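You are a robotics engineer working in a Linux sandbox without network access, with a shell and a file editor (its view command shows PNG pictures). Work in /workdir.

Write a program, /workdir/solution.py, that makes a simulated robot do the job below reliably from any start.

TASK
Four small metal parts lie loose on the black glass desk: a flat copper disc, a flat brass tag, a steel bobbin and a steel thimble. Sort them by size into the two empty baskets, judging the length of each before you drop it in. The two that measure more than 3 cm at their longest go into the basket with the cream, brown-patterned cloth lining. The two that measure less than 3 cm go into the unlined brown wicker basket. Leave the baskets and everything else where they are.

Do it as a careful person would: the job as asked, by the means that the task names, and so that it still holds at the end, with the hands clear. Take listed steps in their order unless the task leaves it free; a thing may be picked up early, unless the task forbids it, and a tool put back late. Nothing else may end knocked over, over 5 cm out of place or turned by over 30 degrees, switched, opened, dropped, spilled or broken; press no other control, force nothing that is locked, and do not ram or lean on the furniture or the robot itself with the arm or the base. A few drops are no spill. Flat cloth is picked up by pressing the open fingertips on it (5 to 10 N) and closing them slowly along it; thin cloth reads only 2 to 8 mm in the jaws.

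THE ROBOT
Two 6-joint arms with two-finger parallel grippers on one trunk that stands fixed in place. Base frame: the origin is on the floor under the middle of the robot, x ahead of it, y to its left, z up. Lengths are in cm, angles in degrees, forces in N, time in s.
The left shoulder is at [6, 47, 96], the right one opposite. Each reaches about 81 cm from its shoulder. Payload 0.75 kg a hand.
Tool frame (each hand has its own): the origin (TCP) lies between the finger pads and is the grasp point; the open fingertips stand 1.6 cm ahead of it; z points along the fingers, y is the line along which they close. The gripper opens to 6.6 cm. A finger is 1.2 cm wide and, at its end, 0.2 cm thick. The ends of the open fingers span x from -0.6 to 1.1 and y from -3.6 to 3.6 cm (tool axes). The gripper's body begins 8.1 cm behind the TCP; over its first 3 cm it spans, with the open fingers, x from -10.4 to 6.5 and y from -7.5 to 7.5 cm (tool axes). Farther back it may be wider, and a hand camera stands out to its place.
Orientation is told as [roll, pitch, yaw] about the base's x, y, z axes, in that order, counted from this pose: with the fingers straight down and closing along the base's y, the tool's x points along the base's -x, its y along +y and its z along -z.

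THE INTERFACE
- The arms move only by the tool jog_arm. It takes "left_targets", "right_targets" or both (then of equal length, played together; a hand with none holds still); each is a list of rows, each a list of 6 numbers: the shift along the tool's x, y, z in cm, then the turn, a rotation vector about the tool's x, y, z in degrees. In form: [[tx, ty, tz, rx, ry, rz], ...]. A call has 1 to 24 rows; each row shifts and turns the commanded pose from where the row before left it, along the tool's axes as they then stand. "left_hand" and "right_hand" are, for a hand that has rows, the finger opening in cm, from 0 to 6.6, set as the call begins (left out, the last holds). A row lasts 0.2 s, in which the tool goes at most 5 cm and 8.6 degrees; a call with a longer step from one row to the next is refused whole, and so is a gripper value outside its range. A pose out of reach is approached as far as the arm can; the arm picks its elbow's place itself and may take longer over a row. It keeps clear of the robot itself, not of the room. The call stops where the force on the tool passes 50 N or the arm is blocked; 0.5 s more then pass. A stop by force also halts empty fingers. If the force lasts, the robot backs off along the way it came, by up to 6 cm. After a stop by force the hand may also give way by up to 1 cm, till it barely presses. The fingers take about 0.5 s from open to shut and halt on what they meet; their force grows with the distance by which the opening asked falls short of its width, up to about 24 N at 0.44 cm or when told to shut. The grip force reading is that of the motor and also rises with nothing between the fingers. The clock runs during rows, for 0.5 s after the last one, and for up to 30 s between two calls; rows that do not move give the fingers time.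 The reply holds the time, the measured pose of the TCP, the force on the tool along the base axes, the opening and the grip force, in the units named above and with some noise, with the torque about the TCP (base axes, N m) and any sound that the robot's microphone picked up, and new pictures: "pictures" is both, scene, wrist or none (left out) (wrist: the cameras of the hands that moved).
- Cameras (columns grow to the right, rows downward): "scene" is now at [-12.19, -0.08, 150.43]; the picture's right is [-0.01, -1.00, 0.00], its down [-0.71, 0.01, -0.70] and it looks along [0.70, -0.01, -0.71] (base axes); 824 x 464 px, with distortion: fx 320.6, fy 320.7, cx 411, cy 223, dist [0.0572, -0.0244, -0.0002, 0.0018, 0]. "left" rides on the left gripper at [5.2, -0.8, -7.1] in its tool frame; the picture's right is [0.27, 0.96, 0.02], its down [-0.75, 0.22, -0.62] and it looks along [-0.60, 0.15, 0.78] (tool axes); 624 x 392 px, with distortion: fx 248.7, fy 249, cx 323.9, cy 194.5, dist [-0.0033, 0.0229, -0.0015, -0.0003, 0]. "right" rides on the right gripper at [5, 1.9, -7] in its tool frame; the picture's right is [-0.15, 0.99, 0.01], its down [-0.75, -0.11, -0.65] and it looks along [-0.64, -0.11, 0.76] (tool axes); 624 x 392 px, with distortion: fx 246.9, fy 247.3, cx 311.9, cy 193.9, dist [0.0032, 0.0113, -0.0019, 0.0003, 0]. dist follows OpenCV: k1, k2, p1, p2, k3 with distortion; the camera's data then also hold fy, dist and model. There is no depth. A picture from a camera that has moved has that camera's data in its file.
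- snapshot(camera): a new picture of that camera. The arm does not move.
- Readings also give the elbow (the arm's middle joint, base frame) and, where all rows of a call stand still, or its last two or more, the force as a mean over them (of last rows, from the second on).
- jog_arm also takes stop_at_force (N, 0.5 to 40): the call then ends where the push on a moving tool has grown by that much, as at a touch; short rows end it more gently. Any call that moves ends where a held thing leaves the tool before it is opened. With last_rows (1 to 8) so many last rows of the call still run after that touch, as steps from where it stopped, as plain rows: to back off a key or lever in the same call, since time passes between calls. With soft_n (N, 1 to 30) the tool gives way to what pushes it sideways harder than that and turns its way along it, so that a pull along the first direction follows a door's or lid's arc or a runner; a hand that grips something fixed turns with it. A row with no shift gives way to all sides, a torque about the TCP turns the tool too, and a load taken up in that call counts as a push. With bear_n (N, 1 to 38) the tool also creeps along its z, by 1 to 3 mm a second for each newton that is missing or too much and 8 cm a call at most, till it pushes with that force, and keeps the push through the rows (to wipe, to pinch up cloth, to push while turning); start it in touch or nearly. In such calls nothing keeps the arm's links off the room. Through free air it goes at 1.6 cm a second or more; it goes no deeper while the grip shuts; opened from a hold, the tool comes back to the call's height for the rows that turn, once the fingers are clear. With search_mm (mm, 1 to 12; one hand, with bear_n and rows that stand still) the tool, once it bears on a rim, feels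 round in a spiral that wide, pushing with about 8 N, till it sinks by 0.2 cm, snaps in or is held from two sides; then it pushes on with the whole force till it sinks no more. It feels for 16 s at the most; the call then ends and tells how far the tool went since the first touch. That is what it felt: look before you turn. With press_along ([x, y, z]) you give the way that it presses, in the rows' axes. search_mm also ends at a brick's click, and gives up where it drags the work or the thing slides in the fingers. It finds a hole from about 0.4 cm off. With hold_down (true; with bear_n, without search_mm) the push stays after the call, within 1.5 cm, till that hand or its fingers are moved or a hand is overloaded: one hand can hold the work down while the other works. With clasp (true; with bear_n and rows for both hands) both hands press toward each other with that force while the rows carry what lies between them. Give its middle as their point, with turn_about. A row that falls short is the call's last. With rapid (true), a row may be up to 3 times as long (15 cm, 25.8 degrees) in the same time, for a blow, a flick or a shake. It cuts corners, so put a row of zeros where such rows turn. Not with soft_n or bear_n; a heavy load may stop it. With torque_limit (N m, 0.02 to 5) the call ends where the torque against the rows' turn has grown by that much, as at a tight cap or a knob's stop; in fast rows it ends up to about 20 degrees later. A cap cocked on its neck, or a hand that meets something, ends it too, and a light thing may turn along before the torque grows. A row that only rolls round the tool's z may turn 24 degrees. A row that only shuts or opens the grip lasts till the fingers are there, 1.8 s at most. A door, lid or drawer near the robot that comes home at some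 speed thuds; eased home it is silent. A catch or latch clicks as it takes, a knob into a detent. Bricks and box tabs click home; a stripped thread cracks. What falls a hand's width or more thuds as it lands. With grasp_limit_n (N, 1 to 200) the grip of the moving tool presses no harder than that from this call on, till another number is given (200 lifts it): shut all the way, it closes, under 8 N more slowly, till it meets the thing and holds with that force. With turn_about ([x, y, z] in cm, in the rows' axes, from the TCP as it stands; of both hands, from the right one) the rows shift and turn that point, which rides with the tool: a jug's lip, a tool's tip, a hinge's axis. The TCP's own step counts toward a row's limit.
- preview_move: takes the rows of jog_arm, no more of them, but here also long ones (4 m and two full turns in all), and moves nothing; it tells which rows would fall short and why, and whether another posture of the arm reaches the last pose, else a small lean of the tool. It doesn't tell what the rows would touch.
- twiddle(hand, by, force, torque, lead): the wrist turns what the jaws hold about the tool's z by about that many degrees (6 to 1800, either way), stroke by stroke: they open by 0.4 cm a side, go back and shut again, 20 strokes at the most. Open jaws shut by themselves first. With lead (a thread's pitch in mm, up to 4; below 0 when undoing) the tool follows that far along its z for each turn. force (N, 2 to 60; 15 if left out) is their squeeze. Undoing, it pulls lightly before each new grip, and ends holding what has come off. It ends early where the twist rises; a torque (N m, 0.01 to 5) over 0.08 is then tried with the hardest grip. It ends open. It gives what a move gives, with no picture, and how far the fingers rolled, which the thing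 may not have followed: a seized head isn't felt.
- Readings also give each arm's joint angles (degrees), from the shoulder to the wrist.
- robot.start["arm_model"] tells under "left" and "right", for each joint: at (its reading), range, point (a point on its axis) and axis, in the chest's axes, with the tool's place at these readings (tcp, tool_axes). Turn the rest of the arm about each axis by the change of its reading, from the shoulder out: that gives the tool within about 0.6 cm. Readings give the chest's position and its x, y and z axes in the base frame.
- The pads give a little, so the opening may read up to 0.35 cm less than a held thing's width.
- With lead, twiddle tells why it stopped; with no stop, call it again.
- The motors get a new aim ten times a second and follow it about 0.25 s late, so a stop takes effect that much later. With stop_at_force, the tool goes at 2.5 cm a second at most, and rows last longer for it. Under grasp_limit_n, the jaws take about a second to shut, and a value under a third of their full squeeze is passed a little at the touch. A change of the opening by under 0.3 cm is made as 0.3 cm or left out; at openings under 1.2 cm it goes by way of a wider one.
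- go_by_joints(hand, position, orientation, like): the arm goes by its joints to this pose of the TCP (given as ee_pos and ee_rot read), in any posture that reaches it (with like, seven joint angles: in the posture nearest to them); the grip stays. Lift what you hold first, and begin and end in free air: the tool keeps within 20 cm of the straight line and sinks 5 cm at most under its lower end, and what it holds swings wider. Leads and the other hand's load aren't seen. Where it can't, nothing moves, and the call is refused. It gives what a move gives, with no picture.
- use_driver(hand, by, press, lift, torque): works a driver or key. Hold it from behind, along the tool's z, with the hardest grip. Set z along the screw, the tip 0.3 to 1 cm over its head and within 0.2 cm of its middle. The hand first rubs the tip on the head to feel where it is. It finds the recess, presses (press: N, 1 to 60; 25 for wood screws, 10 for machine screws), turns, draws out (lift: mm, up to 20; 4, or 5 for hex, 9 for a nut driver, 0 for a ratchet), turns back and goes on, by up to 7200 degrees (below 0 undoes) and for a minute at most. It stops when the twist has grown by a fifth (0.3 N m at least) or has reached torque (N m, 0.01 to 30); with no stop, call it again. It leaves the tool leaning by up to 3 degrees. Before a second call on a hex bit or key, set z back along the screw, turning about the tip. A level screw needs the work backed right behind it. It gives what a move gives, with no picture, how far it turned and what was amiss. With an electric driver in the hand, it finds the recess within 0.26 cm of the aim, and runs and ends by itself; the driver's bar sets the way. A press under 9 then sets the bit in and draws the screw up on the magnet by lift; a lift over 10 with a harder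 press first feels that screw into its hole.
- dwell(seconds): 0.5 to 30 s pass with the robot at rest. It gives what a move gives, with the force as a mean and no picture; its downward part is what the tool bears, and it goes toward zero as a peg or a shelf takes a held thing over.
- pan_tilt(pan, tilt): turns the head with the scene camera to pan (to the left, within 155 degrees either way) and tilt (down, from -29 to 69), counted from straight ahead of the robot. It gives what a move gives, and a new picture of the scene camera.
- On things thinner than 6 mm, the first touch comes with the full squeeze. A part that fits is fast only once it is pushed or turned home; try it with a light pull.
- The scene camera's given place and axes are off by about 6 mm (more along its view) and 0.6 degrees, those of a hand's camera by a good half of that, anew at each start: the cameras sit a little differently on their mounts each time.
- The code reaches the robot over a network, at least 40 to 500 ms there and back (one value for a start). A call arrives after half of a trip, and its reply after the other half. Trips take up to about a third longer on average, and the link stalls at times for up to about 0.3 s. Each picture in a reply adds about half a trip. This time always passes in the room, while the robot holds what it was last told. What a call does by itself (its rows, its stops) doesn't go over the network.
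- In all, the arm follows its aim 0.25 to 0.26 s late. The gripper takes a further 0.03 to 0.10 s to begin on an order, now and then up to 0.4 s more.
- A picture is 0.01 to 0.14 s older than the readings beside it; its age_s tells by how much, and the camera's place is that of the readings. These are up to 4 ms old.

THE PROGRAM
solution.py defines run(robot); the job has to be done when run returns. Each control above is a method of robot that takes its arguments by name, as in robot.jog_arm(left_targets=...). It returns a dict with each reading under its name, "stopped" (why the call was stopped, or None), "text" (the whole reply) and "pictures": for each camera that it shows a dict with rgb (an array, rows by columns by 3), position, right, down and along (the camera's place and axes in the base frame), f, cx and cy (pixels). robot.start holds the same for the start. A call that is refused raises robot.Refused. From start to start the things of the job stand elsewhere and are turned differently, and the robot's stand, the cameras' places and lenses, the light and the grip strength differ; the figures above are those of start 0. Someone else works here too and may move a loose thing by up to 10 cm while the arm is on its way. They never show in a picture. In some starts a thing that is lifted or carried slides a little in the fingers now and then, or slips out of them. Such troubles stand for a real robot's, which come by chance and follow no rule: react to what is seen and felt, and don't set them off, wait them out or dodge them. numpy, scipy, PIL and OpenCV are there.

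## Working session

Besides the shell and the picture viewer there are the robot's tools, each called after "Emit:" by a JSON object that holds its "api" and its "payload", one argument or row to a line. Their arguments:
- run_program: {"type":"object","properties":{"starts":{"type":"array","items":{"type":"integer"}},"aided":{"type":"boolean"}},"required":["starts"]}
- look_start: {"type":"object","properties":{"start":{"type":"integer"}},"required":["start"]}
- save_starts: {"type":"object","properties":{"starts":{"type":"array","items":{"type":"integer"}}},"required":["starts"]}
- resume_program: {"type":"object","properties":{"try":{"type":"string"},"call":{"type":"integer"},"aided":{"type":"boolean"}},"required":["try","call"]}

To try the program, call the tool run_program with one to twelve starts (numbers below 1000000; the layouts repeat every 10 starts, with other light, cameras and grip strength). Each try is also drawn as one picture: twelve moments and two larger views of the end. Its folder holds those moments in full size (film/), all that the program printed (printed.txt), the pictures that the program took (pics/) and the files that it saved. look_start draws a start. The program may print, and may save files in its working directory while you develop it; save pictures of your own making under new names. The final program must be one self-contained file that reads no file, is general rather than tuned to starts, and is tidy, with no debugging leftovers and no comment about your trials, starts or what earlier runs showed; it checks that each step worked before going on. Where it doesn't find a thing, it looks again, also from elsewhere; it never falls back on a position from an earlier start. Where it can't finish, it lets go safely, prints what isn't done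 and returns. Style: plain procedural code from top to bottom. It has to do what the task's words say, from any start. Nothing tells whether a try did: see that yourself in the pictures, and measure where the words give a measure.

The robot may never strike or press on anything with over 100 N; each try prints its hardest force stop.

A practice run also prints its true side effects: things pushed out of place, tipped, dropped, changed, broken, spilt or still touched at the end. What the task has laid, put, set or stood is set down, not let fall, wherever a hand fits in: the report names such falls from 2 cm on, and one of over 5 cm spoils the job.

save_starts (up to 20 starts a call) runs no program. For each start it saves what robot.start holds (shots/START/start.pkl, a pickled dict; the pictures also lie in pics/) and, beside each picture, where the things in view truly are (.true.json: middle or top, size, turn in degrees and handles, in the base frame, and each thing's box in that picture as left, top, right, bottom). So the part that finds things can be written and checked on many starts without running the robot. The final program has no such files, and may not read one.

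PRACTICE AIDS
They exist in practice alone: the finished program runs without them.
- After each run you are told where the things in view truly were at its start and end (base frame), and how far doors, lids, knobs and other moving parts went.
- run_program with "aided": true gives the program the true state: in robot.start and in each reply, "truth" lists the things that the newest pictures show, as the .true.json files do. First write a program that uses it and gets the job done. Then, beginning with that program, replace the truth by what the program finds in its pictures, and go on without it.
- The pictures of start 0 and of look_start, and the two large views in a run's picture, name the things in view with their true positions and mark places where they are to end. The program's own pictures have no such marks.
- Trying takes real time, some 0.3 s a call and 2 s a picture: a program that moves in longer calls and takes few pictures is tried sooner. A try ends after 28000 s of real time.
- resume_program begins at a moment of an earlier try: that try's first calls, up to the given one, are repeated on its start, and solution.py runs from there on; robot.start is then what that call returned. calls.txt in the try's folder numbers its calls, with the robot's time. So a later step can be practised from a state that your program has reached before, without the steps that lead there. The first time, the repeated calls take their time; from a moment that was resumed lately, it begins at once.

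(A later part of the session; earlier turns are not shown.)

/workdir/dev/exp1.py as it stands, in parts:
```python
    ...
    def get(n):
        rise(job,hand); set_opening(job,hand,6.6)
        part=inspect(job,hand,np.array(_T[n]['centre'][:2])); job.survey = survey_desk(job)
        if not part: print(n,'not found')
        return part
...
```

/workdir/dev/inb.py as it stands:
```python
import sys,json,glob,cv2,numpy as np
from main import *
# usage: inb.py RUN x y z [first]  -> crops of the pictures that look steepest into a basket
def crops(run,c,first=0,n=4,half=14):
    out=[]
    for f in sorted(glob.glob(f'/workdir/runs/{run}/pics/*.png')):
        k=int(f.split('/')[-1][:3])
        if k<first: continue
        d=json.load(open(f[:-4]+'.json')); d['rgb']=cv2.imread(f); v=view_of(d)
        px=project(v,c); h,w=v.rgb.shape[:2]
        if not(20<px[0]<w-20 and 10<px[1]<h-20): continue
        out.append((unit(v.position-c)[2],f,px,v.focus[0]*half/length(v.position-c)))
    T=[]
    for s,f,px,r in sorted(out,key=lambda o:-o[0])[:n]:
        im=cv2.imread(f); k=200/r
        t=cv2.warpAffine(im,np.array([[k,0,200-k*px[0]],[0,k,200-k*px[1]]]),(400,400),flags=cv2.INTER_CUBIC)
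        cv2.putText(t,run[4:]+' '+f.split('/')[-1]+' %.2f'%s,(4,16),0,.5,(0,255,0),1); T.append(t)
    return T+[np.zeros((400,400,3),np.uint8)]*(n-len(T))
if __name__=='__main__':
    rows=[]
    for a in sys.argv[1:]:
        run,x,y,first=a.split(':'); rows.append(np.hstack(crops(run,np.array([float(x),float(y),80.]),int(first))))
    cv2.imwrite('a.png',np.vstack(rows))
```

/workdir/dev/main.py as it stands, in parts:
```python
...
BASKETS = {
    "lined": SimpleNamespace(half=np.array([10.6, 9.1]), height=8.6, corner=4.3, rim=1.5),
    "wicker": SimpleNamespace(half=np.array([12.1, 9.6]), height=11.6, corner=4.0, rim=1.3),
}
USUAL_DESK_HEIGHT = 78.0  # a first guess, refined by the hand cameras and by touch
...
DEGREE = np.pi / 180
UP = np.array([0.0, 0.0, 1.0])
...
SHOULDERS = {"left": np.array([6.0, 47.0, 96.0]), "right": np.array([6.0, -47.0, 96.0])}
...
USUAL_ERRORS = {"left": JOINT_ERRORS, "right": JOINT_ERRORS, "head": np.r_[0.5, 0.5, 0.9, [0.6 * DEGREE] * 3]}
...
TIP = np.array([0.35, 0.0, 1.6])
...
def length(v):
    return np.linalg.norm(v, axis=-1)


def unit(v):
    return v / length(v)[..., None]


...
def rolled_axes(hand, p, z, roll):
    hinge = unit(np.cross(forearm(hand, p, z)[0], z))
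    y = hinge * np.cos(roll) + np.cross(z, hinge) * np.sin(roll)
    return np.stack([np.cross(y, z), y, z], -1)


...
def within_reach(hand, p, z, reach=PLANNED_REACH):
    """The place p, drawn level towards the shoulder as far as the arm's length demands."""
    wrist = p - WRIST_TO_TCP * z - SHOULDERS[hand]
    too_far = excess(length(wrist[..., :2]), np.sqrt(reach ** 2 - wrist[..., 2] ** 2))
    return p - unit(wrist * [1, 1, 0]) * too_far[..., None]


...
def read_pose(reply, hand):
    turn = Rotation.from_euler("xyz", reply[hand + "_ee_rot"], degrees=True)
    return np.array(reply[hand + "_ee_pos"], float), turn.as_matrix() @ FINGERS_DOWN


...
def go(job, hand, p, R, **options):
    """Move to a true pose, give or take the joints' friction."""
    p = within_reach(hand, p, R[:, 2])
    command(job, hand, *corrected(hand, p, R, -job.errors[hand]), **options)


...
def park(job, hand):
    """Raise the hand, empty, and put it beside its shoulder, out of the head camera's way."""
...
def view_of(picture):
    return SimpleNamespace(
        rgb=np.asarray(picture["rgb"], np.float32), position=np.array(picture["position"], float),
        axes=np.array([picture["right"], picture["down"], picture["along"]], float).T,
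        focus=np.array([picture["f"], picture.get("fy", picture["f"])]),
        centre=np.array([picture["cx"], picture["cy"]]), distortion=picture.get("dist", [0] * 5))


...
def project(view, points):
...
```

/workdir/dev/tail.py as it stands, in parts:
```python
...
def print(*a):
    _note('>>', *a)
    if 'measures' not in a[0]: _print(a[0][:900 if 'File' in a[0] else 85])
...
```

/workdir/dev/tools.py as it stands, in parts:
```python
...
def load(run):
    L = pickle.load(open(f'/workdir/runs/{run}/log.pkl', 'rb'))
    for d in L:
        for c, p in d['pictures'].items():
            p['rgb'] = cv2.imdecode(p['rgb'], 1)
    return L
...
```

View /workdir/dev/a.png

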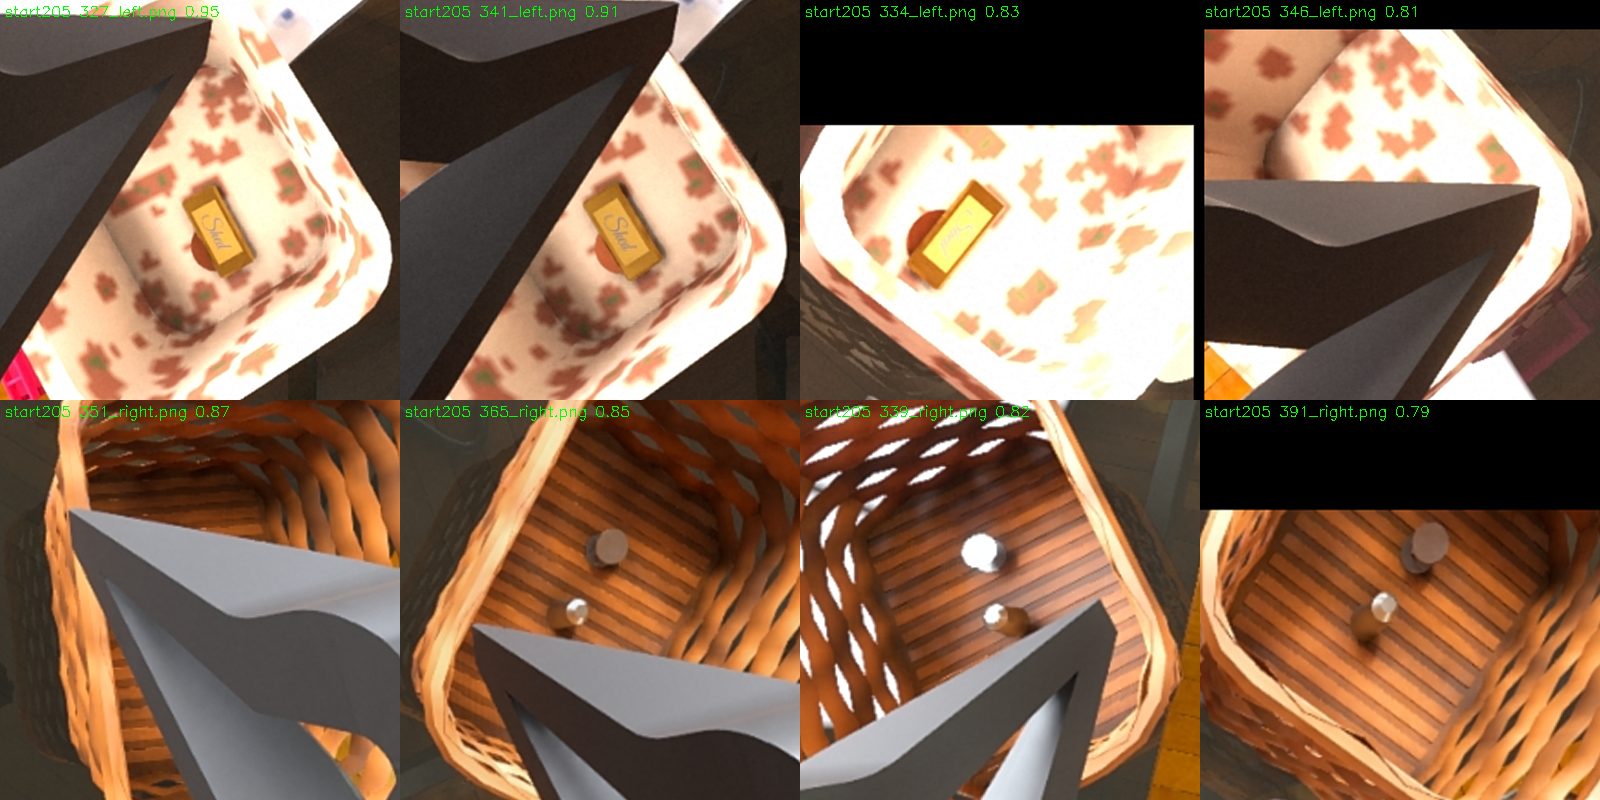

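```bash
cd /workdir/dev; cat > slips.py <<'EOF'
import pickle,glob,sys,re
from main import *
np.set_printoptions(precision=1, suppress=True, linewidth=220)
P=('thimble','steel bobbin','copper disc','brass fob')
tot={}
for f in sorted(glob.glob('/workdir/runs/*/log.pkl')):
    run=f.split('/')[-2]
    if int(run[:3])<int(sys.argv[1]) or run[:3] in('018',): continue
    L=pickle.load(open(f,'rb'))
    if 'truth' not in L[0]: continue
    T={}; held=None
    for i,d in enumerate(L):
        if d['pictures']:
            for t in d.get('truth',[]): T[t['name']]=t
        tag=d.get('tag','')
        h='left' if 'left_targets' in d['kw'] else 'right'
        if tag.startswith('pick_up') and d['kw'].get(h+'_hand')==0 and d[h+'_gripper_width']>1:
            p,R=read_pose(d,h); n=min(P,key=lambda n:length(p[:2]-T[n]['centre'][:2]) if n in T else 99); held=(n,d['time_s'],p,np.arccos(-R[2,2])/DEGREE,d[h+'_gripper_width'],d[h+'_finger_force']); tot.setdefault(n,[0,0])[0]+=1
        if d.get('stopped') and 'left the tool' in d['stopped'] and held:
            p,R=read_pose(d,h); n=held[0]; tot[n][1]+=1
            nxt=next((np.array(t['centre']) for e in L[i+1:] if e['pictures'] for t in e['truth'] if t['name']==n),np.zeros(3))
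            print(run,i,n,'dt %.1f'%(d['time_s']-held[1]),'lean %.0f w %.2f F %.0f'%held[3:],'moved',p-held[2],'landed',(nxt-p-R@TIP)[:2],'to lined',length(nxt[:2]-T['lined basket']['centre'][:2]).round())
print(tot)
EOF
python slips.py 8
```

```text
008_start3 213 brass fob dt 4.9 lean 4 w 2.48 F 30 moved [ 0.   0.4 13.4] landed [19.2 23.1] to lined 2.0
008_start5 86 brass fob dt 18.1 lean 5 w 2.48 F 33 moved [16.9  4.  15.1] landed [ 4.  -0.4] to lined 2.0
008_start6 192 copper disc dt 15.4 lean 3 w 3.45 F 33 moved [22.4 -1.8  3.5] landed [-0.1  0.1] to lined 4.0
008_start9 65 copper disc dt 14.2 lean 4 w 3.39 F 20 moved [22.6 19.8  9.5] landed [-0.8  0.5] to lined 4.0
008_start9 203 thimble dt 5.0 lean 9 w 1.64 F 20 moved [-0.6 -0.4 14.8] landed [-4.8 -4.4] to lined 38.0
009_start7 26 brass fob dt 10.1 lean 1 w 2.49 F 33 moved [17.  29.1 14.2] landed [ 0.4 -0. ] to lined 1.0
009_start8 28 brass fob dt 8.7 lean 4 w 2.51 F 27 moved [ 2.9  7.9 15.6] landed [-0.4 -0.8] to lined 12.0
009_start8 212 copper disc dt 12.4 lean 26 w 3.41 F 27 moved [ 2.2 17.2 16.8] landed [ 1.5 -0.1] to lined 5.0
012_start13 55 thimble dt 2.3 lean 39 w 1.72 F 23 moved [-0.5  0.3  0.9] landed [-66.3 -19.1] to lined 71.0
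013_start3 25 brass fob dt 7.9 lean 5 w 2.48 F 29 moved [11.  15.3 17.1] landed [  2.4 -11.2] to lined 19.0
013_start8 109 copper disc dt 15.6 lean 27 w 3.37 F 27 moved [ 6.7 20.3  5.1] landed [-1.2  0.9] to lined 3.0
013_start8 173 brass fob dt 25.4 lean 6 w 2.49 F 28 moved [13.1 13.8  1.9] landed [0.4 2.4] to lined 5.0
014_start17 25 brass fob dt 9.2 lean 1 w 2.49 F 33 moved [16.1 30.4 17.5] landed [ 3.7 -1.8] to lined 2.0
017_start100 152 brass fob dt 3.5 lean 4 w 2.50 F 24 moved [-0.4  0.3  5.4] landed [-0.2  0.4] to lined 25.0
017_start109 106 thimble dt 14.4 lean 39 w 1.30 F 24 moved [  5.8 -16.5  12.5] landed [-1.8 -0.6] to lined 40.0
019_start112 39 brass fob dt 16.6 lean 10 w 2.51 F 32 moved [26.2 23.3  4.1] landed [ 0.9 -1.4] to lined 6.0
019_start112 192 copper disc dt 8.6 lean 3 w 3.38 F 32 moved [12.1  3.6 17.5] landed [ 2.3 -2. ] to lined 5.0
019_start115 24 brass fob dt 3.7 lean 3 w 2.48 F 28 moved [-0.4  0.1  5. ] landed [-0.3  0.2] to lined 22.0
019_start118 59 brass fob dt 6.1 lean 5 w 2.50 F 33 moved [-0.1 -0.1 15.2] landed [0.3 0.6] to lined 24.0
{'brass fob': [50, 11], 'copper disc': [46, 5], 'thimble': [76, 3], 'steel bobbin': [55, 0]}
```

```bash
cd /workdir/dev; cat > peek.py <<'EOF'


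def run(robot):
    job = SimpleNamespace(
        robot=robot, reply=robot.start, aims={hand: read_pose(robot.start, hand) for hand in SHOULDERS},
        desk=USUAL_DESK_HEIGHT, errors={name: np.zeros(6) for name in USUAL_ERRORS})
    T = {t['name']: t for t in robot.snapshot(camera='scene')['truth']}
    for kind in BASKETS:
        c = np.array(T[kind + ' basket']['centre'])
        hand = min(SHOULDERS, key=lambda h: length(c - SHOULDERS[h]))
        d = unit((c - SHOULDERS[hand]) * [1, 1, 0]); z = unit(0.3 * d - UP); p = c * [1, 1, 0] + UP * 102 - 2 * d
        for roll in (1.5, -1.5):
            go(job, hand, p, rolled_axes(hand, within_reach(hand, p, z), z, roll), pictures='wrist')
            T.update({t['name']: t for t in job.reply['truth']})
        park(job, hand)
    for n in ('brass fob', 'copper disc', 'thimble', 'steel bobbin'):
        b = T[('lined' if n[0] in 'bc' else 'wicker') + ' basket']
        print(n, 'from its basket:', (np.array(T[n]['centre']) - b['centre']).round(1) if n in T else 'NOT SEEN')
EOF
cp ../solution.py old/final_020.py; cat main.py peek.py > ../solution.py
```

```text
(no output)
```

Emit:
{"api": "resume_program", "payload": {
  "try": "020_start208",
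  "call": 214,
  "aided": true
}}

```text
start 208: the program ran to its end; ended at 506 s after 9 calls; force stops 0; side effects: none; picture: runs/021_start208/film.png
truly, at the start (base frame, cm): thimble middle [66.0, 12.4, 79.2], turned 104.0 degrees; wicker basket middle [67.2, -9.5, 83.6], turned 39.0 degrees; steel bobbin middle [43.5, 1.8, 78.7], turned -17.0 degrees; brass fob middle [55.6, 16.6, 78.3], turned -91.0 degrees; lined basket middle [69.3, 28.1, 82.1], turned -96.0 degrees; copper disc middle [61.8, 9.4, 78.3], turned -122.0 degrees
truly, at the end (base frame, cm): wicker basket middle [67.3, -9.5, 83.6], turned 39.0 degrees; brass fob middle [67.6, 29.8, 78.7], turned 175.0 degrees; lined basket middle [69.3, 28.1, 82.1], turned -96.0 degrees; copper disc middle [68.4, 28.8, 79.0], turned 65.0 degrees
brass fob from its basket: [-1.7  1.7 -3.4]
copper disc from its basket: [-0.9  0.7 -3.1]
thimble from its basket: [-3.3  1.5 -4.3]
steel bobbin from its basket: [ 2.1  6.2 -4. ]
```

Emit:
{"api": "resume_program", "payload": {
  "try": "020_start200",
  "call": 154,
  "aided": true
}}

```text
start 200: the program ran to its end; ended at 312 s after 9 calls; force stops 0; side effects: none; picture: runs/022_start200/film.png
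truly, at the start (base frame, cm): thimble middle [53.8, -1.1, 79.3], turned 122.0 degrees; wicker basket middle [66.0, -12.0, 83.9], turned 179.0 degrees; steel bobbin middle [39.0, 6.1, 78.7], turned 23.0 degrees; brass fob middle [35.9, 28.4, 78.3], turned -2.0 degrees; lined basket middle [60.0, 28.3, 82.4], turned -103.0 degrees; copper disc middle [46.4, 8.4, 78.3], turned -78.0 degrees
truly, at the end (base frame, cm): wicker basket middle [66.0, -12.0, 83.9], turned 179.0 degrees; steel bobbin middle [71.0, -13.8, 79.1], turned 130.0 degrees; brass fob middle [60.2, 28.6, 78.7], turned -12.0 degrees; lined basket middle [60.0, 28.3, 82.4], turned -103.0 degrees; copper disc middle [61.6, 28.3, 79.1], turned -123.0 degrees
brass fob from its basket: [ 0.2  0.3 -3.7]
copper disc from its basket: [ 1.6  0.  -3.3]
thimble from its basket: [-5.5 -1.8 -4.5]
steel bobbin from its basket: [ 5.  -1.8 -4.8]
```

Emit:
{"api": "resume_program", "payload": {
  "try": "020_start201",
  "call": 208,
  "aided": true
}}

```text
start 201: the program ran to its end; ended at 502 s after 9 calls; force stops 0; side effects: none; picture: runs/023_start201/film.png
truly, at the start (base frame, cm): thimble middle [61.7, 3.7, 79.6], turned -70.0 degrees; wicker basket middle [62.4, -15.3, 84.5], turned -19.0 degrees; steel bobbin middle [49.1, 4.8, 79.1], turned -12.0 degrees; brass fob middle [42.7, 17.2, 78.7], turned 88.0 degrees; lined basket middle [77.3, 28.8, 83.0], turned -178.0 degrees; copper disc middle [50.2, 21.4, 78.7], turned 42.0 degrees
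truly, at the end (base frame, cm): wicker basket middle [62.4, -15.3, 84.5], turned -19.0 degrees; steel bobbin middle [69.2, -14.4, 79.5], turned 112.0 degrees; brass fob middle [73.5, 28.9, 79.2], turned -145.0 degrees; lined basket middle [77.3, 28.8, 83.0], turned -178.0 degrees; copper disc middle [74.4, 26.7, 79.4], turned -11.0 degrees
brass fob from its basket: [-3.8  0.1 -3.8]
copper disc from its basket: [-2.9 -2.1 -3.6]
thimble from its basket: [-4.5 -5.9 -4.7]
steel bobbin from its basket: [ 6.8  0.9 -5. ]
```

Emit:
{"api": "resume_program", "payload": {
  "try": "020_start202",
  "call": 253,
  "aided": true
}}

```text
start 202: the program ran to its end; ended at 578 s after 9 calls; force stops 0; side effects: none; picture: runs/024_start202/film.png
truly, at the start (base frame, cm): thimble middle [63.5, 6.3, 79.6], turned -172.0 degrees; wicker basket middle [64.1, -10.2, 84.6], turned 10.0 degrees; steel bobbin middle [41.1, -7.2, 79.2], turned -139.0 degrees; brass fob middle [44.3, -0.1, 78.8], turned -166.0 degrees; lined basket middle [66.1, 23.8, 83.0], turned -45.0 degrees; copper disc middle [46.7, 24.6, 78.7], turned 84.0 degrees
truly, at the end (base frame, cm): thimble middle [67.4, -9.5, 79.9], turned -29.0 degrees; wicker basket middle [64.1, -10.2, 84.6], turned 10.0 degrees; brass fob middle [70.0, 24.4, 79.2], turned -3.0 degrees; lined basket middle [66.1, 23.8, 83.0], turned -45.0 degrees; copper disc middle [63.5, 25.9, 79.2], turned -128.0 degrees
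brass fob from its basket: [ 3.9  0.6 -3.8]
copper disc from its basket: [-2.6  2.1 -3.8]
thimble from its basket: [ 3.3  0.7 -4.7]
steel bobbin from its basket: [ 1.  -4.5 -5. ]
```

Emit:
{"api": "resume_program", "payload": {
  "try": "020_start203",
  "call": 311,
  "aided": true
}}

```text
start 203: the program ran to its end; ended at 662 s after 9 calls; force stops 0; side effects: none; picture: runs/025_start203/film.png
truly, at the start (base frame, cm): thimble middle [66.4, 18.6, 80.0], turned 118.0 degrees; wicker basket middle [63.3, -15.7, 84.6], turned -21.0 degrees; steel bobbin middle [41.1, 18.4, 79.4], turned -54.0 degrees; brass fob middle [44.8, 8.9, 79.0], turned 22.0 degrees; lined basket middle [63.9, 30.4, 83.1], turned 2.0 degrees; copper disc middle [47.3, 32.8, 78.9], turned 114.0 degrees
truly, at the end (base frame, cm): wicker basket middle [63.2, -15.7, 84.6], turned -21.0 degrees; brass fob middle [61.9, 31.2, 79.4], turned 87.0 degrees; lined basket middle [63.9, 30.4, 83.1], turned 2.0 degrees; copper disc middle [64.3, 27.9, 79.6], turned 175.0 degrees
brass fob from its basket: [-2.   0.8 -3.7]
copper disc from its basket: [ 0.4 -2.5 -3.5]
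thimble from its basket: [-2.8 -1.  -4.6]
steel bobbin from its basket: [-4.4 -3.9 -4.8]
```

Emit:
{"api": "resume_program", "payload": {
  "try": "020_start206",
  "call": 154,
  "aided": true
}}

```text
start 206: the program ran to its end; ended at 343 s after 8 calls; force stops 0; side effects: none; picture: runs/026_start206/film.png
truly, at the start (base frame, cm): thimble middle [51.4, 40.6, 79.6], turned 145.0 degrees; wicker basket middle [64.1, 20.2, 84.4], turned -97.0 degrees; steel bobbin middle [30.9, 48.8, 79.2], turned -162.0 degrees; brass fob middle [51.5, 51.6, 78.8], turned -129.0 degrees; lined basket middle [65.8, 68.4, 83.0], turned -178.0 degrees; copper disc middle [41.4, 72.6, 78.7], turned -40.0 degrees
truly, at the end (base frame, cm): thimble middle [54.8, 17.2, 79.8], turned 132.0 degrees; wicker basket middle [64.1, 20.2, 84.4], turned -97.0 degrees; steel bobbin middle [68.5, 13.5, 79.6], turned 11.0 degrees; brass fob middle [64.5, 69.6, 79.5], turned 172.0 degrees; lined basket middle [65.8, 68.4, 82.9], turned -178.0 degrees
brass fob from its basket: [-1.3  1.2 -3.4]
copper disc from its basket: [-2.5  0.  -3.8]
thimble from its basket: [-9.3 -3.  -4.6]
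steel bobbin from its basket: [ 4.4 -6.7 -4.8]
```

Emit:
{"api": "resume_program", "payload": {
  "try": "020_start207",
  "call": 197,
  "aided": true
}}

```text
start 207: the program ran to its end; ended at 471 s after 8 calls; force stops 0; side effects: none; picture: runs/027_start207/film.png
truly, at the start (base frame, cm): thimble middle [55.9, 14.4, 79.5], turned -99.0 degrees; wicker basket middle [59.1, -15.1, 84.2], turned -62.0 degrees; steel bobbin middle [39.4, -11.9, 79.1], turned -1.0 degrees; brass fob middle [43.1, 3.5, 78.7], turned 23.0 degrees; lined basket middle [60.9, 32.2, 82.7], turned 137.0 degrees; copper disc middle [40.5, 13.0, 78.6], turned 51.0 degrees
truly, at the end (base frame, cm): thimble middle [57.4, -18.6, 79.9], turned -88.0 degrees; wicker basket middle [59.1, -15.1, 84.2], turned -62.0 degrees; brass fob middle [60.1, 33.0, 79.1], turned 44.0 degrees; lined basket middle [60.9, 32.2, 82.7], turned 137.0 degrees; copper disc middle [62.8, 32.0, 79.2], turned 119.0 degrees
brass fob from its basket: [-0.8  0.8 -3.6]
copper disc from its basket: [ 1.9 -0.2 -3.5]
thimble from its basket: [-1.7 -3.5 -4.3]
steel bobbin from its basket: [-0.2  4.2 -4.7]
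```

```bash
cd /workdir; cp dev/old/final_020.py solution.py; cmp solution.py dev/main.py
```

```text
(no output)
```

```bash
cd /workdir/dev; ls ../runs/026_start206/pics | tr '\n' ' '; python inb.py 026_start206:62:19:0 026_start206:65.8:68.4:0
```

```text
189_scene.json 189_scene.png 190_scene.json 190_scene.png 191_left.json 191_left.png 192_left.json 192_left.png 196_left.json 196_left.png 197_left.json 197_left.png 
```

View /workdir/dev/a.png

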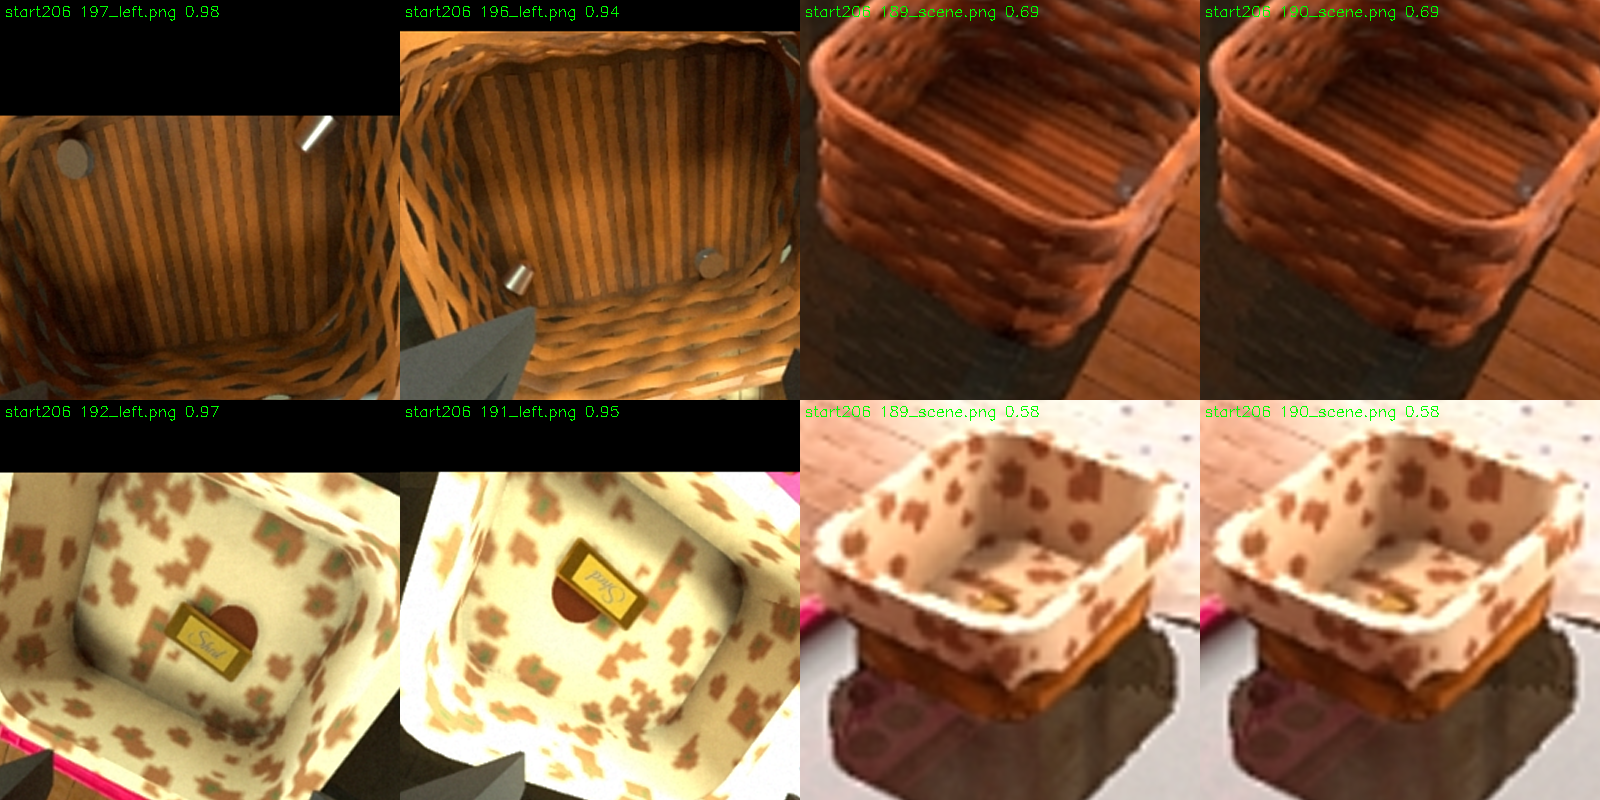

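Emit:
{"api": "run_program", "payload": {
  "starts": [3410,3411,3412,3413,3414,3415,3416,3417,3418,3419]
}}

```text
start 3410: the program ran to its end; ended at 335 s after 157 calls; force stops 0; side effects: none; picture: runs/028_start3410/film.png
truly, at the start (base frame, cm): thimble middle [53.8, -1.1, 79.3], turned 122.0 degrees; wicker basket middle [66.0, -12.0, 83.9], turned 179.0 degrees; steel bobbin middle [39.0, 6.1, 78.7], turned 23.0 degrees; brass fob middle [35.9, 28.4, 78.3], turned -2.0 degrees; lined basket middle [60.0, 28.3, 82.4], turned -103.0 degrees; copper disc middle [46.4, 8.4, 78.3], turned -78.0 degrees
truly, at the end (base frame, cm): wicker basket middle [66.0, -12.0, 83.9], turned 179.0 degrees; steel bobbin middle [71.4, -14.3, 79.6], turned 100.0 degrees; brass fob middle [60.7, 28.3, 78.7], turned -12.0 degrees; lined basket middle [60.0, 28.3, 82.4], turned -103.0 degrees; copper disc middle [61.6, 28.7, 79.1], turned -131.0 degrees
A part measures 6.1 cm, so it belongs in the lined basket.
A part measures 3.6 cm, so it belongs in the lined basket.
A part measures 2.2 cm, so it belongs in the wicker basket.
A part measures 2.1 cm, so it belongs in the wicker basket.

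start 3411: the program ran to its end; ended at 656 s after 290 calls; force stops 0; side effects: none; picture: runs/028_start3411/film.png
truly, at the start (base frame, cm): thimble middle [61.7, 3.7, 79.6], turned -70.0 degrees; wicker basket middle [62.4, -15.3, 84.5], turned -19.0 degrees; steel bobbin middle [49.1, 4.8, 79.1], turned -12.0 degrees; brass fob middle [42.7, 17.2, 78.7], turned 88.0 degrees; lined basket middle [77.3, 28.8, 83.0], turned -178.0 degrees; copper disc middle [50.2, 21.4, 78.7], turned 42.0 degrees
truly, at the end (base frame, cm): wicker basket middle [62.4, -15.3, 84.5], turned -19.0 degrees; lined basket middle [77.3, 28.8, 83.0], turned -178.0 degrees; copper disc middle [73.4, 30.5, 79.4], turned 17.0 degrees
A part measures 6.1 cm, so it belongs in the lined basket.
Looking again: the part no longer shows where it was.
A part measures 6.1 cm, so it belongs in the lined basket.
Carrying was broken off: stopped in row 9 (left hand): the held thing left the tool; the commanded pose is now the measured one.
A part measures 6.2 cm, so it belongs in the lined basket.
A part measures 6.2 cm, so it belongs in the lined basket.
A part measures 2.1 cm, so it belongs in the wicker basket.
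A part measures 2.1 cm, so it belongs in the wicker basket.
A part measures 2.2 cm, so it belongs in the wicker basket.
A part measures 3.7 cm, so it belongs in the lined basket.

start 3412: the program ran to its end; ended at 496 s after 244 calls; force stops 0; side effects: none; picture: runs/028_start3412/film.png
truly, at the start (base frame, cm): thimble middle [63.5, 6.3, 79.6], turned -172.0 degrees; wicker basket middle [64.1, -10.2, 84.6], turned 10.0 degrees; steel bobbin middle [41.1, -7.2, 79.2], turned -139.0 degrees; brass fob middle [44.3, -0.1, 78.8], turned -166.0 degrees; lined basket middle [66.1, 23.8, 83.0], turned -45.0 degrees; copper disc middle [46.7, 24.6, 78.7], turned 84.0 degrees
truly, at the end (base frame, cm): wicker basket middle [64.1, -10.2, 84.6], turned 10.0 degrees; steel bobbin middle [68.9, -4.4, 80.1], turned -87.0 degrees; brass fob middle [70.7, 23.9, 79.2], turned -2.0 degrees; lined basket middle [66.1, 23.8, 83.0], turned -45.0 degrees; copper disc middle [63.0, 27.2, 79.2], turned -127.0 degrees
A part measures 6.1 cm, so it belongs in the lined basket.
A part measures 2.2 cm, so it belongs in the wicker basket.
A part measures 2.0 cm, so it belongs in the wicker basket.
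A part measures 1.9 cm, so it belongs in the wicker basket.
A part measures 1.8 cm, so it belongs in the wicker basket.
A part measures 3.6 cm, so it belongs in the lined basket.

start 3413: the program ran to its end; ended at 609 s after 299 calls; force stops 0; side effects: none; picture: runs/028_start3413/film.png
truly, at the start (base frame, cm): thimble middle [66.4, 18.6, 80.0], turned 118.0 degrees; wicker basket middle [63.3, -15.7, 84.6], turned -21.0 degrees; steel bobbin middle [41.1, 18.4, 79.4], turned -54.0 degrees; brass fob middle [44.8, 8.9, 79.0], turned 22.0 degrees; lined basket middle [63.9, 30.4, 83.1], turned 2.0 degrees; copper disc middle [47.3, 32.8, 78.9], turned 114.0 degrees
truly, at the end (base frame, cm): thimble middle [64.9, -20.0, 80.0], turned 138.0 degrees; wicker basket middle [63.3, -15.7, 84.6], turned -21.0 degrees; steel bobbin middle [65.9, -21.6, 79.8], turned 86.0 degrees; brass fob middle [62.2, 30.9, 79.4], turned 84.0 degrees; lined basket middle [63.9, 30.4, 83.1], turned 2.0 degrees; copper disc middle [64.8, 30.5, 79.6], turned -170.0 degrees
A part measures 6.0 cm, so it belongs in the lined basket.
A part measures 2.3 cm, so it belongs in the wicker basket.
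A part measures 2.3 cm, so it belongs in the wicker basket.
A part measures 3.7 cm, so it belongs in the lined basket.
A part measures 2.0 cm, so it belongs in the wicker basket.
A part measures 2.0 cm, so it belongs in the wicker basket.
A part measures 1.9 cm, so it belongs in the wicker basket.

start 3414: the program ran to its end; ended at 447 s after 212 calls; force stops 0; side effects: none; picture: runs/028_start3414/film.png
truly, at the start (base frame, cm): thimble middle [63.3, 5.5, 78.7], turned 86.0 degrees; wicker basket middle [61.9, -17.5, 83.6], turned 90.0 degrees; steel bobbin middle [38.5, 0.6, 78.2], turned 180.0 degrees; brass fob middle [49.9, 16.6, 77.8], turned 36.0 degrees; lined basket middle [71.2, 20.8, 82.1], turned 179.0 degrees; copper disc middle [52.5, 1.3, 77.8], turned 138.0 degrees
truly, at the end (base frame, cm): wicker basket middle [61.9, -17.5, 83.6], turned 90.0 degrees; brass fob middle [68.7, 21.5, 78.3], turned 3.0 degrees; lined basket middle [71.2, 20.8, 82.1], turned 179.0 degrees
A part measures 6.1 cm, so it belongs in the lined basket.
A part measures 2.3 cm, so it belongs in the wicker basket.
A part measures 3.7 cm, so it belongs in the lined basket.
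A part measures 2.0 cm, so it belongs in the wicker basket.
A part measures 2.1 cm, so it belongs in the wicker basket.

start 3415: the program ran to its end; ended at 438 s after 217 calls; force stops 0; side effects: none; picture: runs/028_start3415/film.png
truly, at the start (base frame, cm): thimble middle [62.3, 3.7, 78.6], turned 76.0 degrees; wicker basket middle [73.8, -15.0, 83.1], turned -44.0 degrees; steel bobbin middle [42.3, 2.2, 78.0], turned -166.0 degrees; brass fob middle [52.5, 27.4, 77.6], turned 72.0 degrees; lined basket middle [73.2, 31.3, 81.6], turned -168.0 degrees; copper disc middle [62.2, 8.8, 77.6], turned -10.0 degrees
truly, at the end (base frame, cm): wicker basket middle [73.8, -15.0, 83.1], turned -44.0 degrees; lined basket middle [73.2, 31.3, 81.6], turned -168.0 degrees; copper disc middle [72.5, 30.3, 78.4], turned -139.0 degrees
A part measures 6.0 cm, so it belongs in the lined basket.
A part measures 2.3 cm, so it belongs in the wicker basket.
A part measures 2.0 cm, so it belongs in the wicker basket.
A part measures 2.0 cm, so it belongs in the wicker basket.
A part measures 3.6 cm, so it belongs in the lined basket.

start 3416: the program ran to its end; ended at 368 s after 188 calls; force stops 0; side effects: none; picture: runs/028_start3416/film.png
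truly, at the start (base frame, cm): thimble middle [51.4, 40.6, 79.6], turned 145.0 degrees; wicker basket middle [64.1, 20.2, 84.4], turned -97.0 degrees; steel bobbin middle [30.9, 48.8, 79.2], turned -162.0 degrees; brass fob middle [51.5, 51.6, 78.8], turned -129.0 degrees; lined basket middle [65.8, 68.4, 83.0], turned -178.0 degrees; copper disc middle [41.4, 72.6, 78.7], turned -40.0 degrees
truly, at the end (base frame, cm): thimble middle [57.4, 21.9, 79.8], turned -100.0 degrees; wicker basket middle [64.1, 20.2, 84.4], turned -97.0 degrees; lined basket middle [65.8, 68.8, 83.0], turned -176.0 degrees; copper disc middle [70.3, 73.5, 79.2], turned -160.0 degrees
A part measures 2.2 cm, so it belongs in the wicker basket.
A part measures 6.1 cm, so it belongs in the lined basket.
Carrying was broken off: stopped in row 8 (left hand): the held thing left the tool; the commanded pose is now the measured one.
A part measures 6.1 cm, so it belongs in the lined basket.
A part measures 3.7 cm, so it belongs in the lined basket.
A part measures 1.9 cm, so it belongs in the wicker basket.

start 3417: the program ran to its end; ended at 427 s after 204 calls; force stops 0; side effects: none; picture: runs/028_start3417/film.png
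truly, at the start (base frame, cm): thimble middle [55.9, 14.4, 79.5], turned -99.0 degrees; wicker basket middle [59.1, -15.1, 84.2], turned -62.0 degrees; steel bobbin middle [39.4, -12.0, 79.1], turned -1.0 degrees; brass fob middle [43.1, 3.5, 78.7], turned 22.0 degrees; lined basket middle [60.9, 32.2, 82.7], turned 137.0 degrees; copper disc middle [40.5, 13.0, 78.6], turned 51.0 degrees
truly, at the end (base frame, cm): wicker basket middle [59.1, -15.1, 84.2], turned -62.0 degrees; brass fob middle [59.8, 32.0, 79.1], turned -132.0 degrees; lined basket middle [60.9, 32.2, 82.7], turned 137.0 degrees; copper disc middle [57.7, 33.6, 79.2], turned -87.0 degrees
A part measures 6.1 cm, so it belongs in the lined basket.
A part measures 2.2 cm, so it belongs in the wicker basket.
A part measures 1.8 cm, so it belongs in the wicker basket.
A part measures 1.8 cm, so it belongs in the wicker basket.
A part measures 3.7 cm, so it belongs in the lined basket.

start 3418: the program ran to its end; ended at 433 s after 203 calls; force stops 0; side effects: none; picture: runs/028_start3418/film.png
truly, at the start (base frame, cm): thimble middle [66.0, 12.5, 79.2], turned 104.0 degrees; wicker basket middle [67.3, -9.5, 83.6], turned 39.0 degrees; steel bobbin middle [43.5, 1.8, 78.7], turned -17.0 degrees; brass fob middle [55.6, 16.6, 78.3], turned -91.0 degrees; lined basket middle [69.3, 28.1, 82.1], turned -96.0 degrees; copper disc middle [61.8, 9.4, 78.3], turned -122.0 degrees
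truly, at the end (base frame, cm): thimble middle [63.8, -7.7, 79.9], turned -64.0 degrees; wicker basket middle [67.3, -9.5, 83.6], turned 39.0 degrees; steel bobbin middle [68.0, -4.9, 79.1], turned 65.0 degrees; lined basket middle [69.3, 28.1, 82.1], turned -96.0 degrees
A part measures 6.1 cm, so it belongs in the lined basket.
Looking again: the part no longer shows where it was.
A part measures 2.2 cm, so it belongs in the wicker basket.
A part measures 3.7 cm, so it belongs in the lined basket.
A part measures 2.0 cm, so it belongs in the wicker basket.
A part measures 2.0 cm, so it belongs in the wicker basket.

start 3419: the program ran to its end; ended at 688 s after 279 calls; force stops 0; side effects: none; picture: runs/028_start3419/film.png
truly, at the start (base frame, cm): thimble middle [52.8, 0.4, 79.4], turned 122.0 degrees; wicker basket middle [55.9, -18.6, 84.0], turned 26.0 degrees; steel bobbin middle [32.2, -14.3, 78.8], turned -100.0 degrees; brass fob middle [42.3, 11.6, 78.4], turned -54.0 degrees; lined basket middle [61.7, 21.5, 82.5], turned -146.0 degrees; copper disc middle [36.0, 3.8, 78.3], turned -63.0 degrees
truly, at the end (base frame, cm): wicker basket middle [55.9, -18.6, 84.0], turned 26.0 degrees; steel bobbin middle [58.3, -16.8, 79.2], turned 31.0 degrees; brass fob middle [62.0, 22.9, 78.8], turned 125.0 degrees; lined basket middle [61.7, 21.5, 82.5], turned -146.0 degrees; copper disc middle [62.2, 24.5, 79.2], turned -10.0 degrees
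A part measures 6.1 cm, so it belongs in the lined basket.
A part measures 2.2 cm, so it belongs in the wicker basket.
A part measures 3.7 cm, so it belongs in the lined basket.
Looking again: the part no longer shows where it was.
A part measures 3.7 cm, so it belongs in the lined basket.
Carrying was broken off: stopped in row 6 (left hand): the held thing left the tool; the commanded pose is now the measured one.
A part measures 1.8 cm, so it belongs in the wicker basket.
Looking again: the part no longer shows where it was.
A part measures 1.9 cm, so it belongs in the wicker basket.
```

```bash
cd /workdir/dev; ls ../runs/028_start3416/pics | grep png | tr '\n' ' '; python - <<'EOF'
import json,glob,cv2,numpy as np
from main import *
T=[]
for f in sorted(glob.glob('/workdir/runs/028_start3416/pics/*scene.png')):
    d=json.load(open(f[:-4]+'.json')); im=cv2.imread(f); d['rgb']=im; v=view_of(d)
    px=project(v,np.array([60,66,84.])); k=1.6
    t=cv2.warpAffine(im,np.array([[k,0,130-k*px[0]],[0,k,120-k*px[1]]]),(260,220),flags=cv2.INTER_CUBIC)
    cv2.putText(t,f.split('/')[-1][:3],(4,16),0,.6,(0,255,0),2); T.append(t)
T+=[T[0]*0]*(-len(T)%7)
cv2.imwrite('a.png',np.vstack([np.hstack(T[i:i+7]) for i in range(0,len(T),7)]))
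EOF
```

```text
000_left.png 000_right.png 000_scene.png 003_scene.png 004_left.png 005_left.png 007_left.png 008_scene.png 009_left.png 015_left.png 015_scene.png 016_left.png 016_scene.png 017_left.png 017_scene.png 037_scene.png 038_scene.png 052_scene.png 053_left.png 055_left.png 056_left.png 057_left.png 059_scene.png 060_left.png 067_left.png 067_scene.png 068_left.png 068_scene.png 069_left.png 069_scene.png 090_scene.png 091_left.png 092_left.png 093_left.png 095_scene.png 096_left.png 102_left.png 102_scene.png 103_left.png 103_scene.png 104_left.png 104_scene.png 120_scene.png 121_scene.png 132_scene.png 133_left.png 134_left.png 135_left.png 136_scene.png 137_left.png 142_left.png 142_scene.png 143_left.png 143_scene.png 144_left.png 144_scene.png 157_scene.png 158_scene.png 169_scene.png 170_left.png 171_left.png 172_left.png 173_left.png 175_left.png 176_left.png 177_left.png 178_left.png 179_scene.png 180_left.png 185_left.png 185_scene.png 186_left.png 186_scene.png 187_left.png 187_scene.png 201_scene.png 202_scene.png 214_scene.png 
```

View /workdir/dev/a.png

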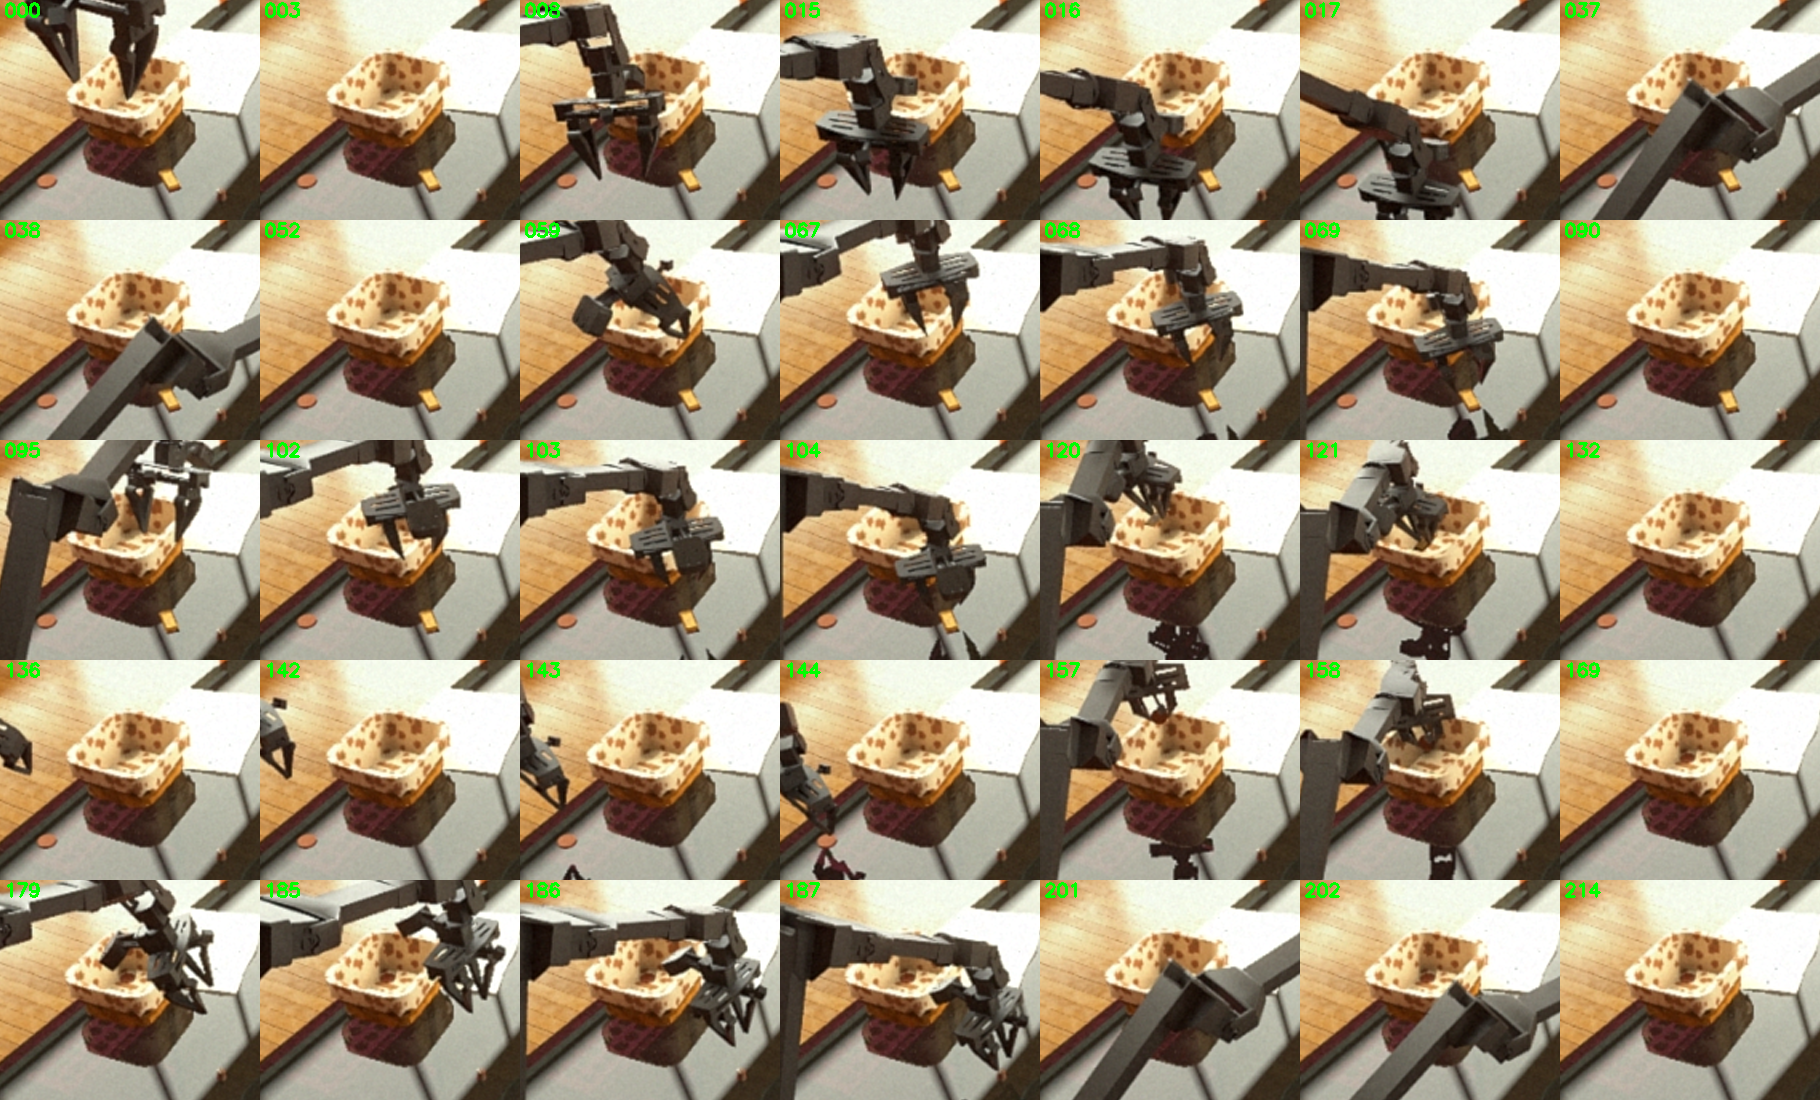

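```bash
cd /workdir/dev; python inb.py 028_start3419:55.9:-18.6:235; cat main.py peek.py > ../solution.py
```

```text
(no output)
```

View /workdir/dev/a.png

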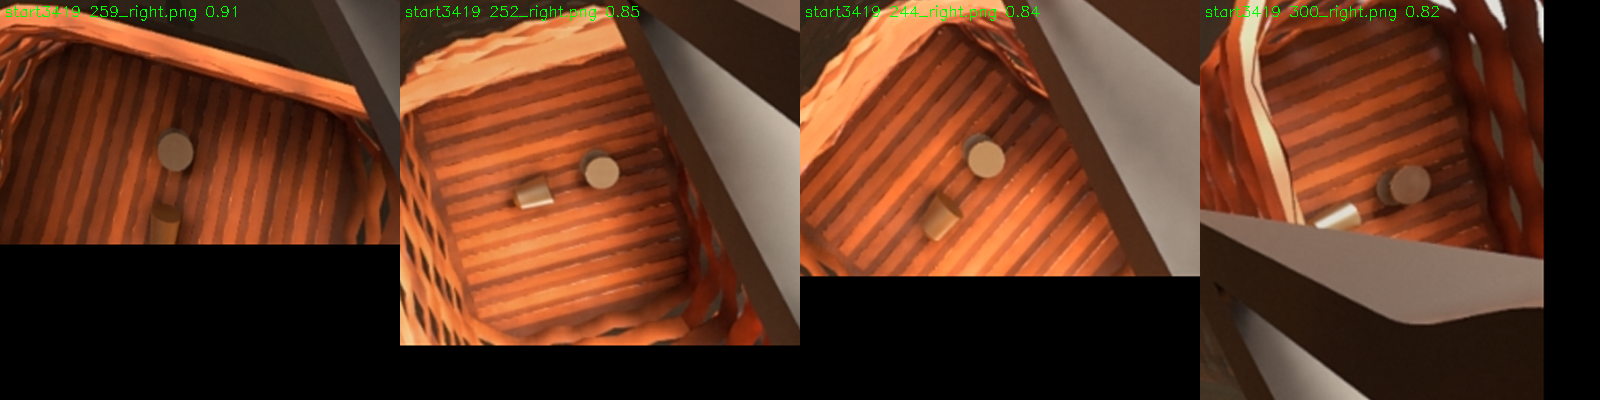

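Emit:
{"api": "resume_program", "payload": {
  "try": "028_start3410",
  "call": 157,
  "aided": true
}}

```text
start 3410: the program ran to its end; ended at 371 s after 9 calls; force stops 0; side effects: none; picture: runs/029_start3410/film.png
truly, at the start (base frame, cm): thimble middle [53.8, -1.1, 79.3], turned 122.0 degrees; wicker basket middle [66.0, -12.0, 83.9], turned 179.0 degrees; steel bobbin middle [39.0, 6.1, 78.7], turned 23.0 degrees; brass fob middle [35.9, 28.4, 78.3], turned -2.0 degrees; lined basket middle [60.0, 28.3, 82.4], turned -103.0 degrees; copper disc middle [46.4, 8.4, 78.3], turned -78.0 degrees
truly, at the end (base frame, cm): wicker basket middle [66.0, -12.0, 83.9], turned 179.0 degrees; steel bobbin middle [71.4, -14.3, 79.6], turned 100.0 degrees; brass fob middle [60.7, 28.3, 78.7], turned -12.0 degrees; lined basket middle [60.0, 28.3, 82.4], turned -103.0 degrees; copper disc middle [61.6, 28.7, 79.1], turned -131.0 degrees
brass fob from its basket: [ 0.7  0.  -3.7]
copper disc from its basket: [ 1.6  0.4 -3.3]
thimble from its basket: [-2.9 -0.3 -4.5]
steel bobbin from its basket: [ 5.4 -2.3 -4.3]
```

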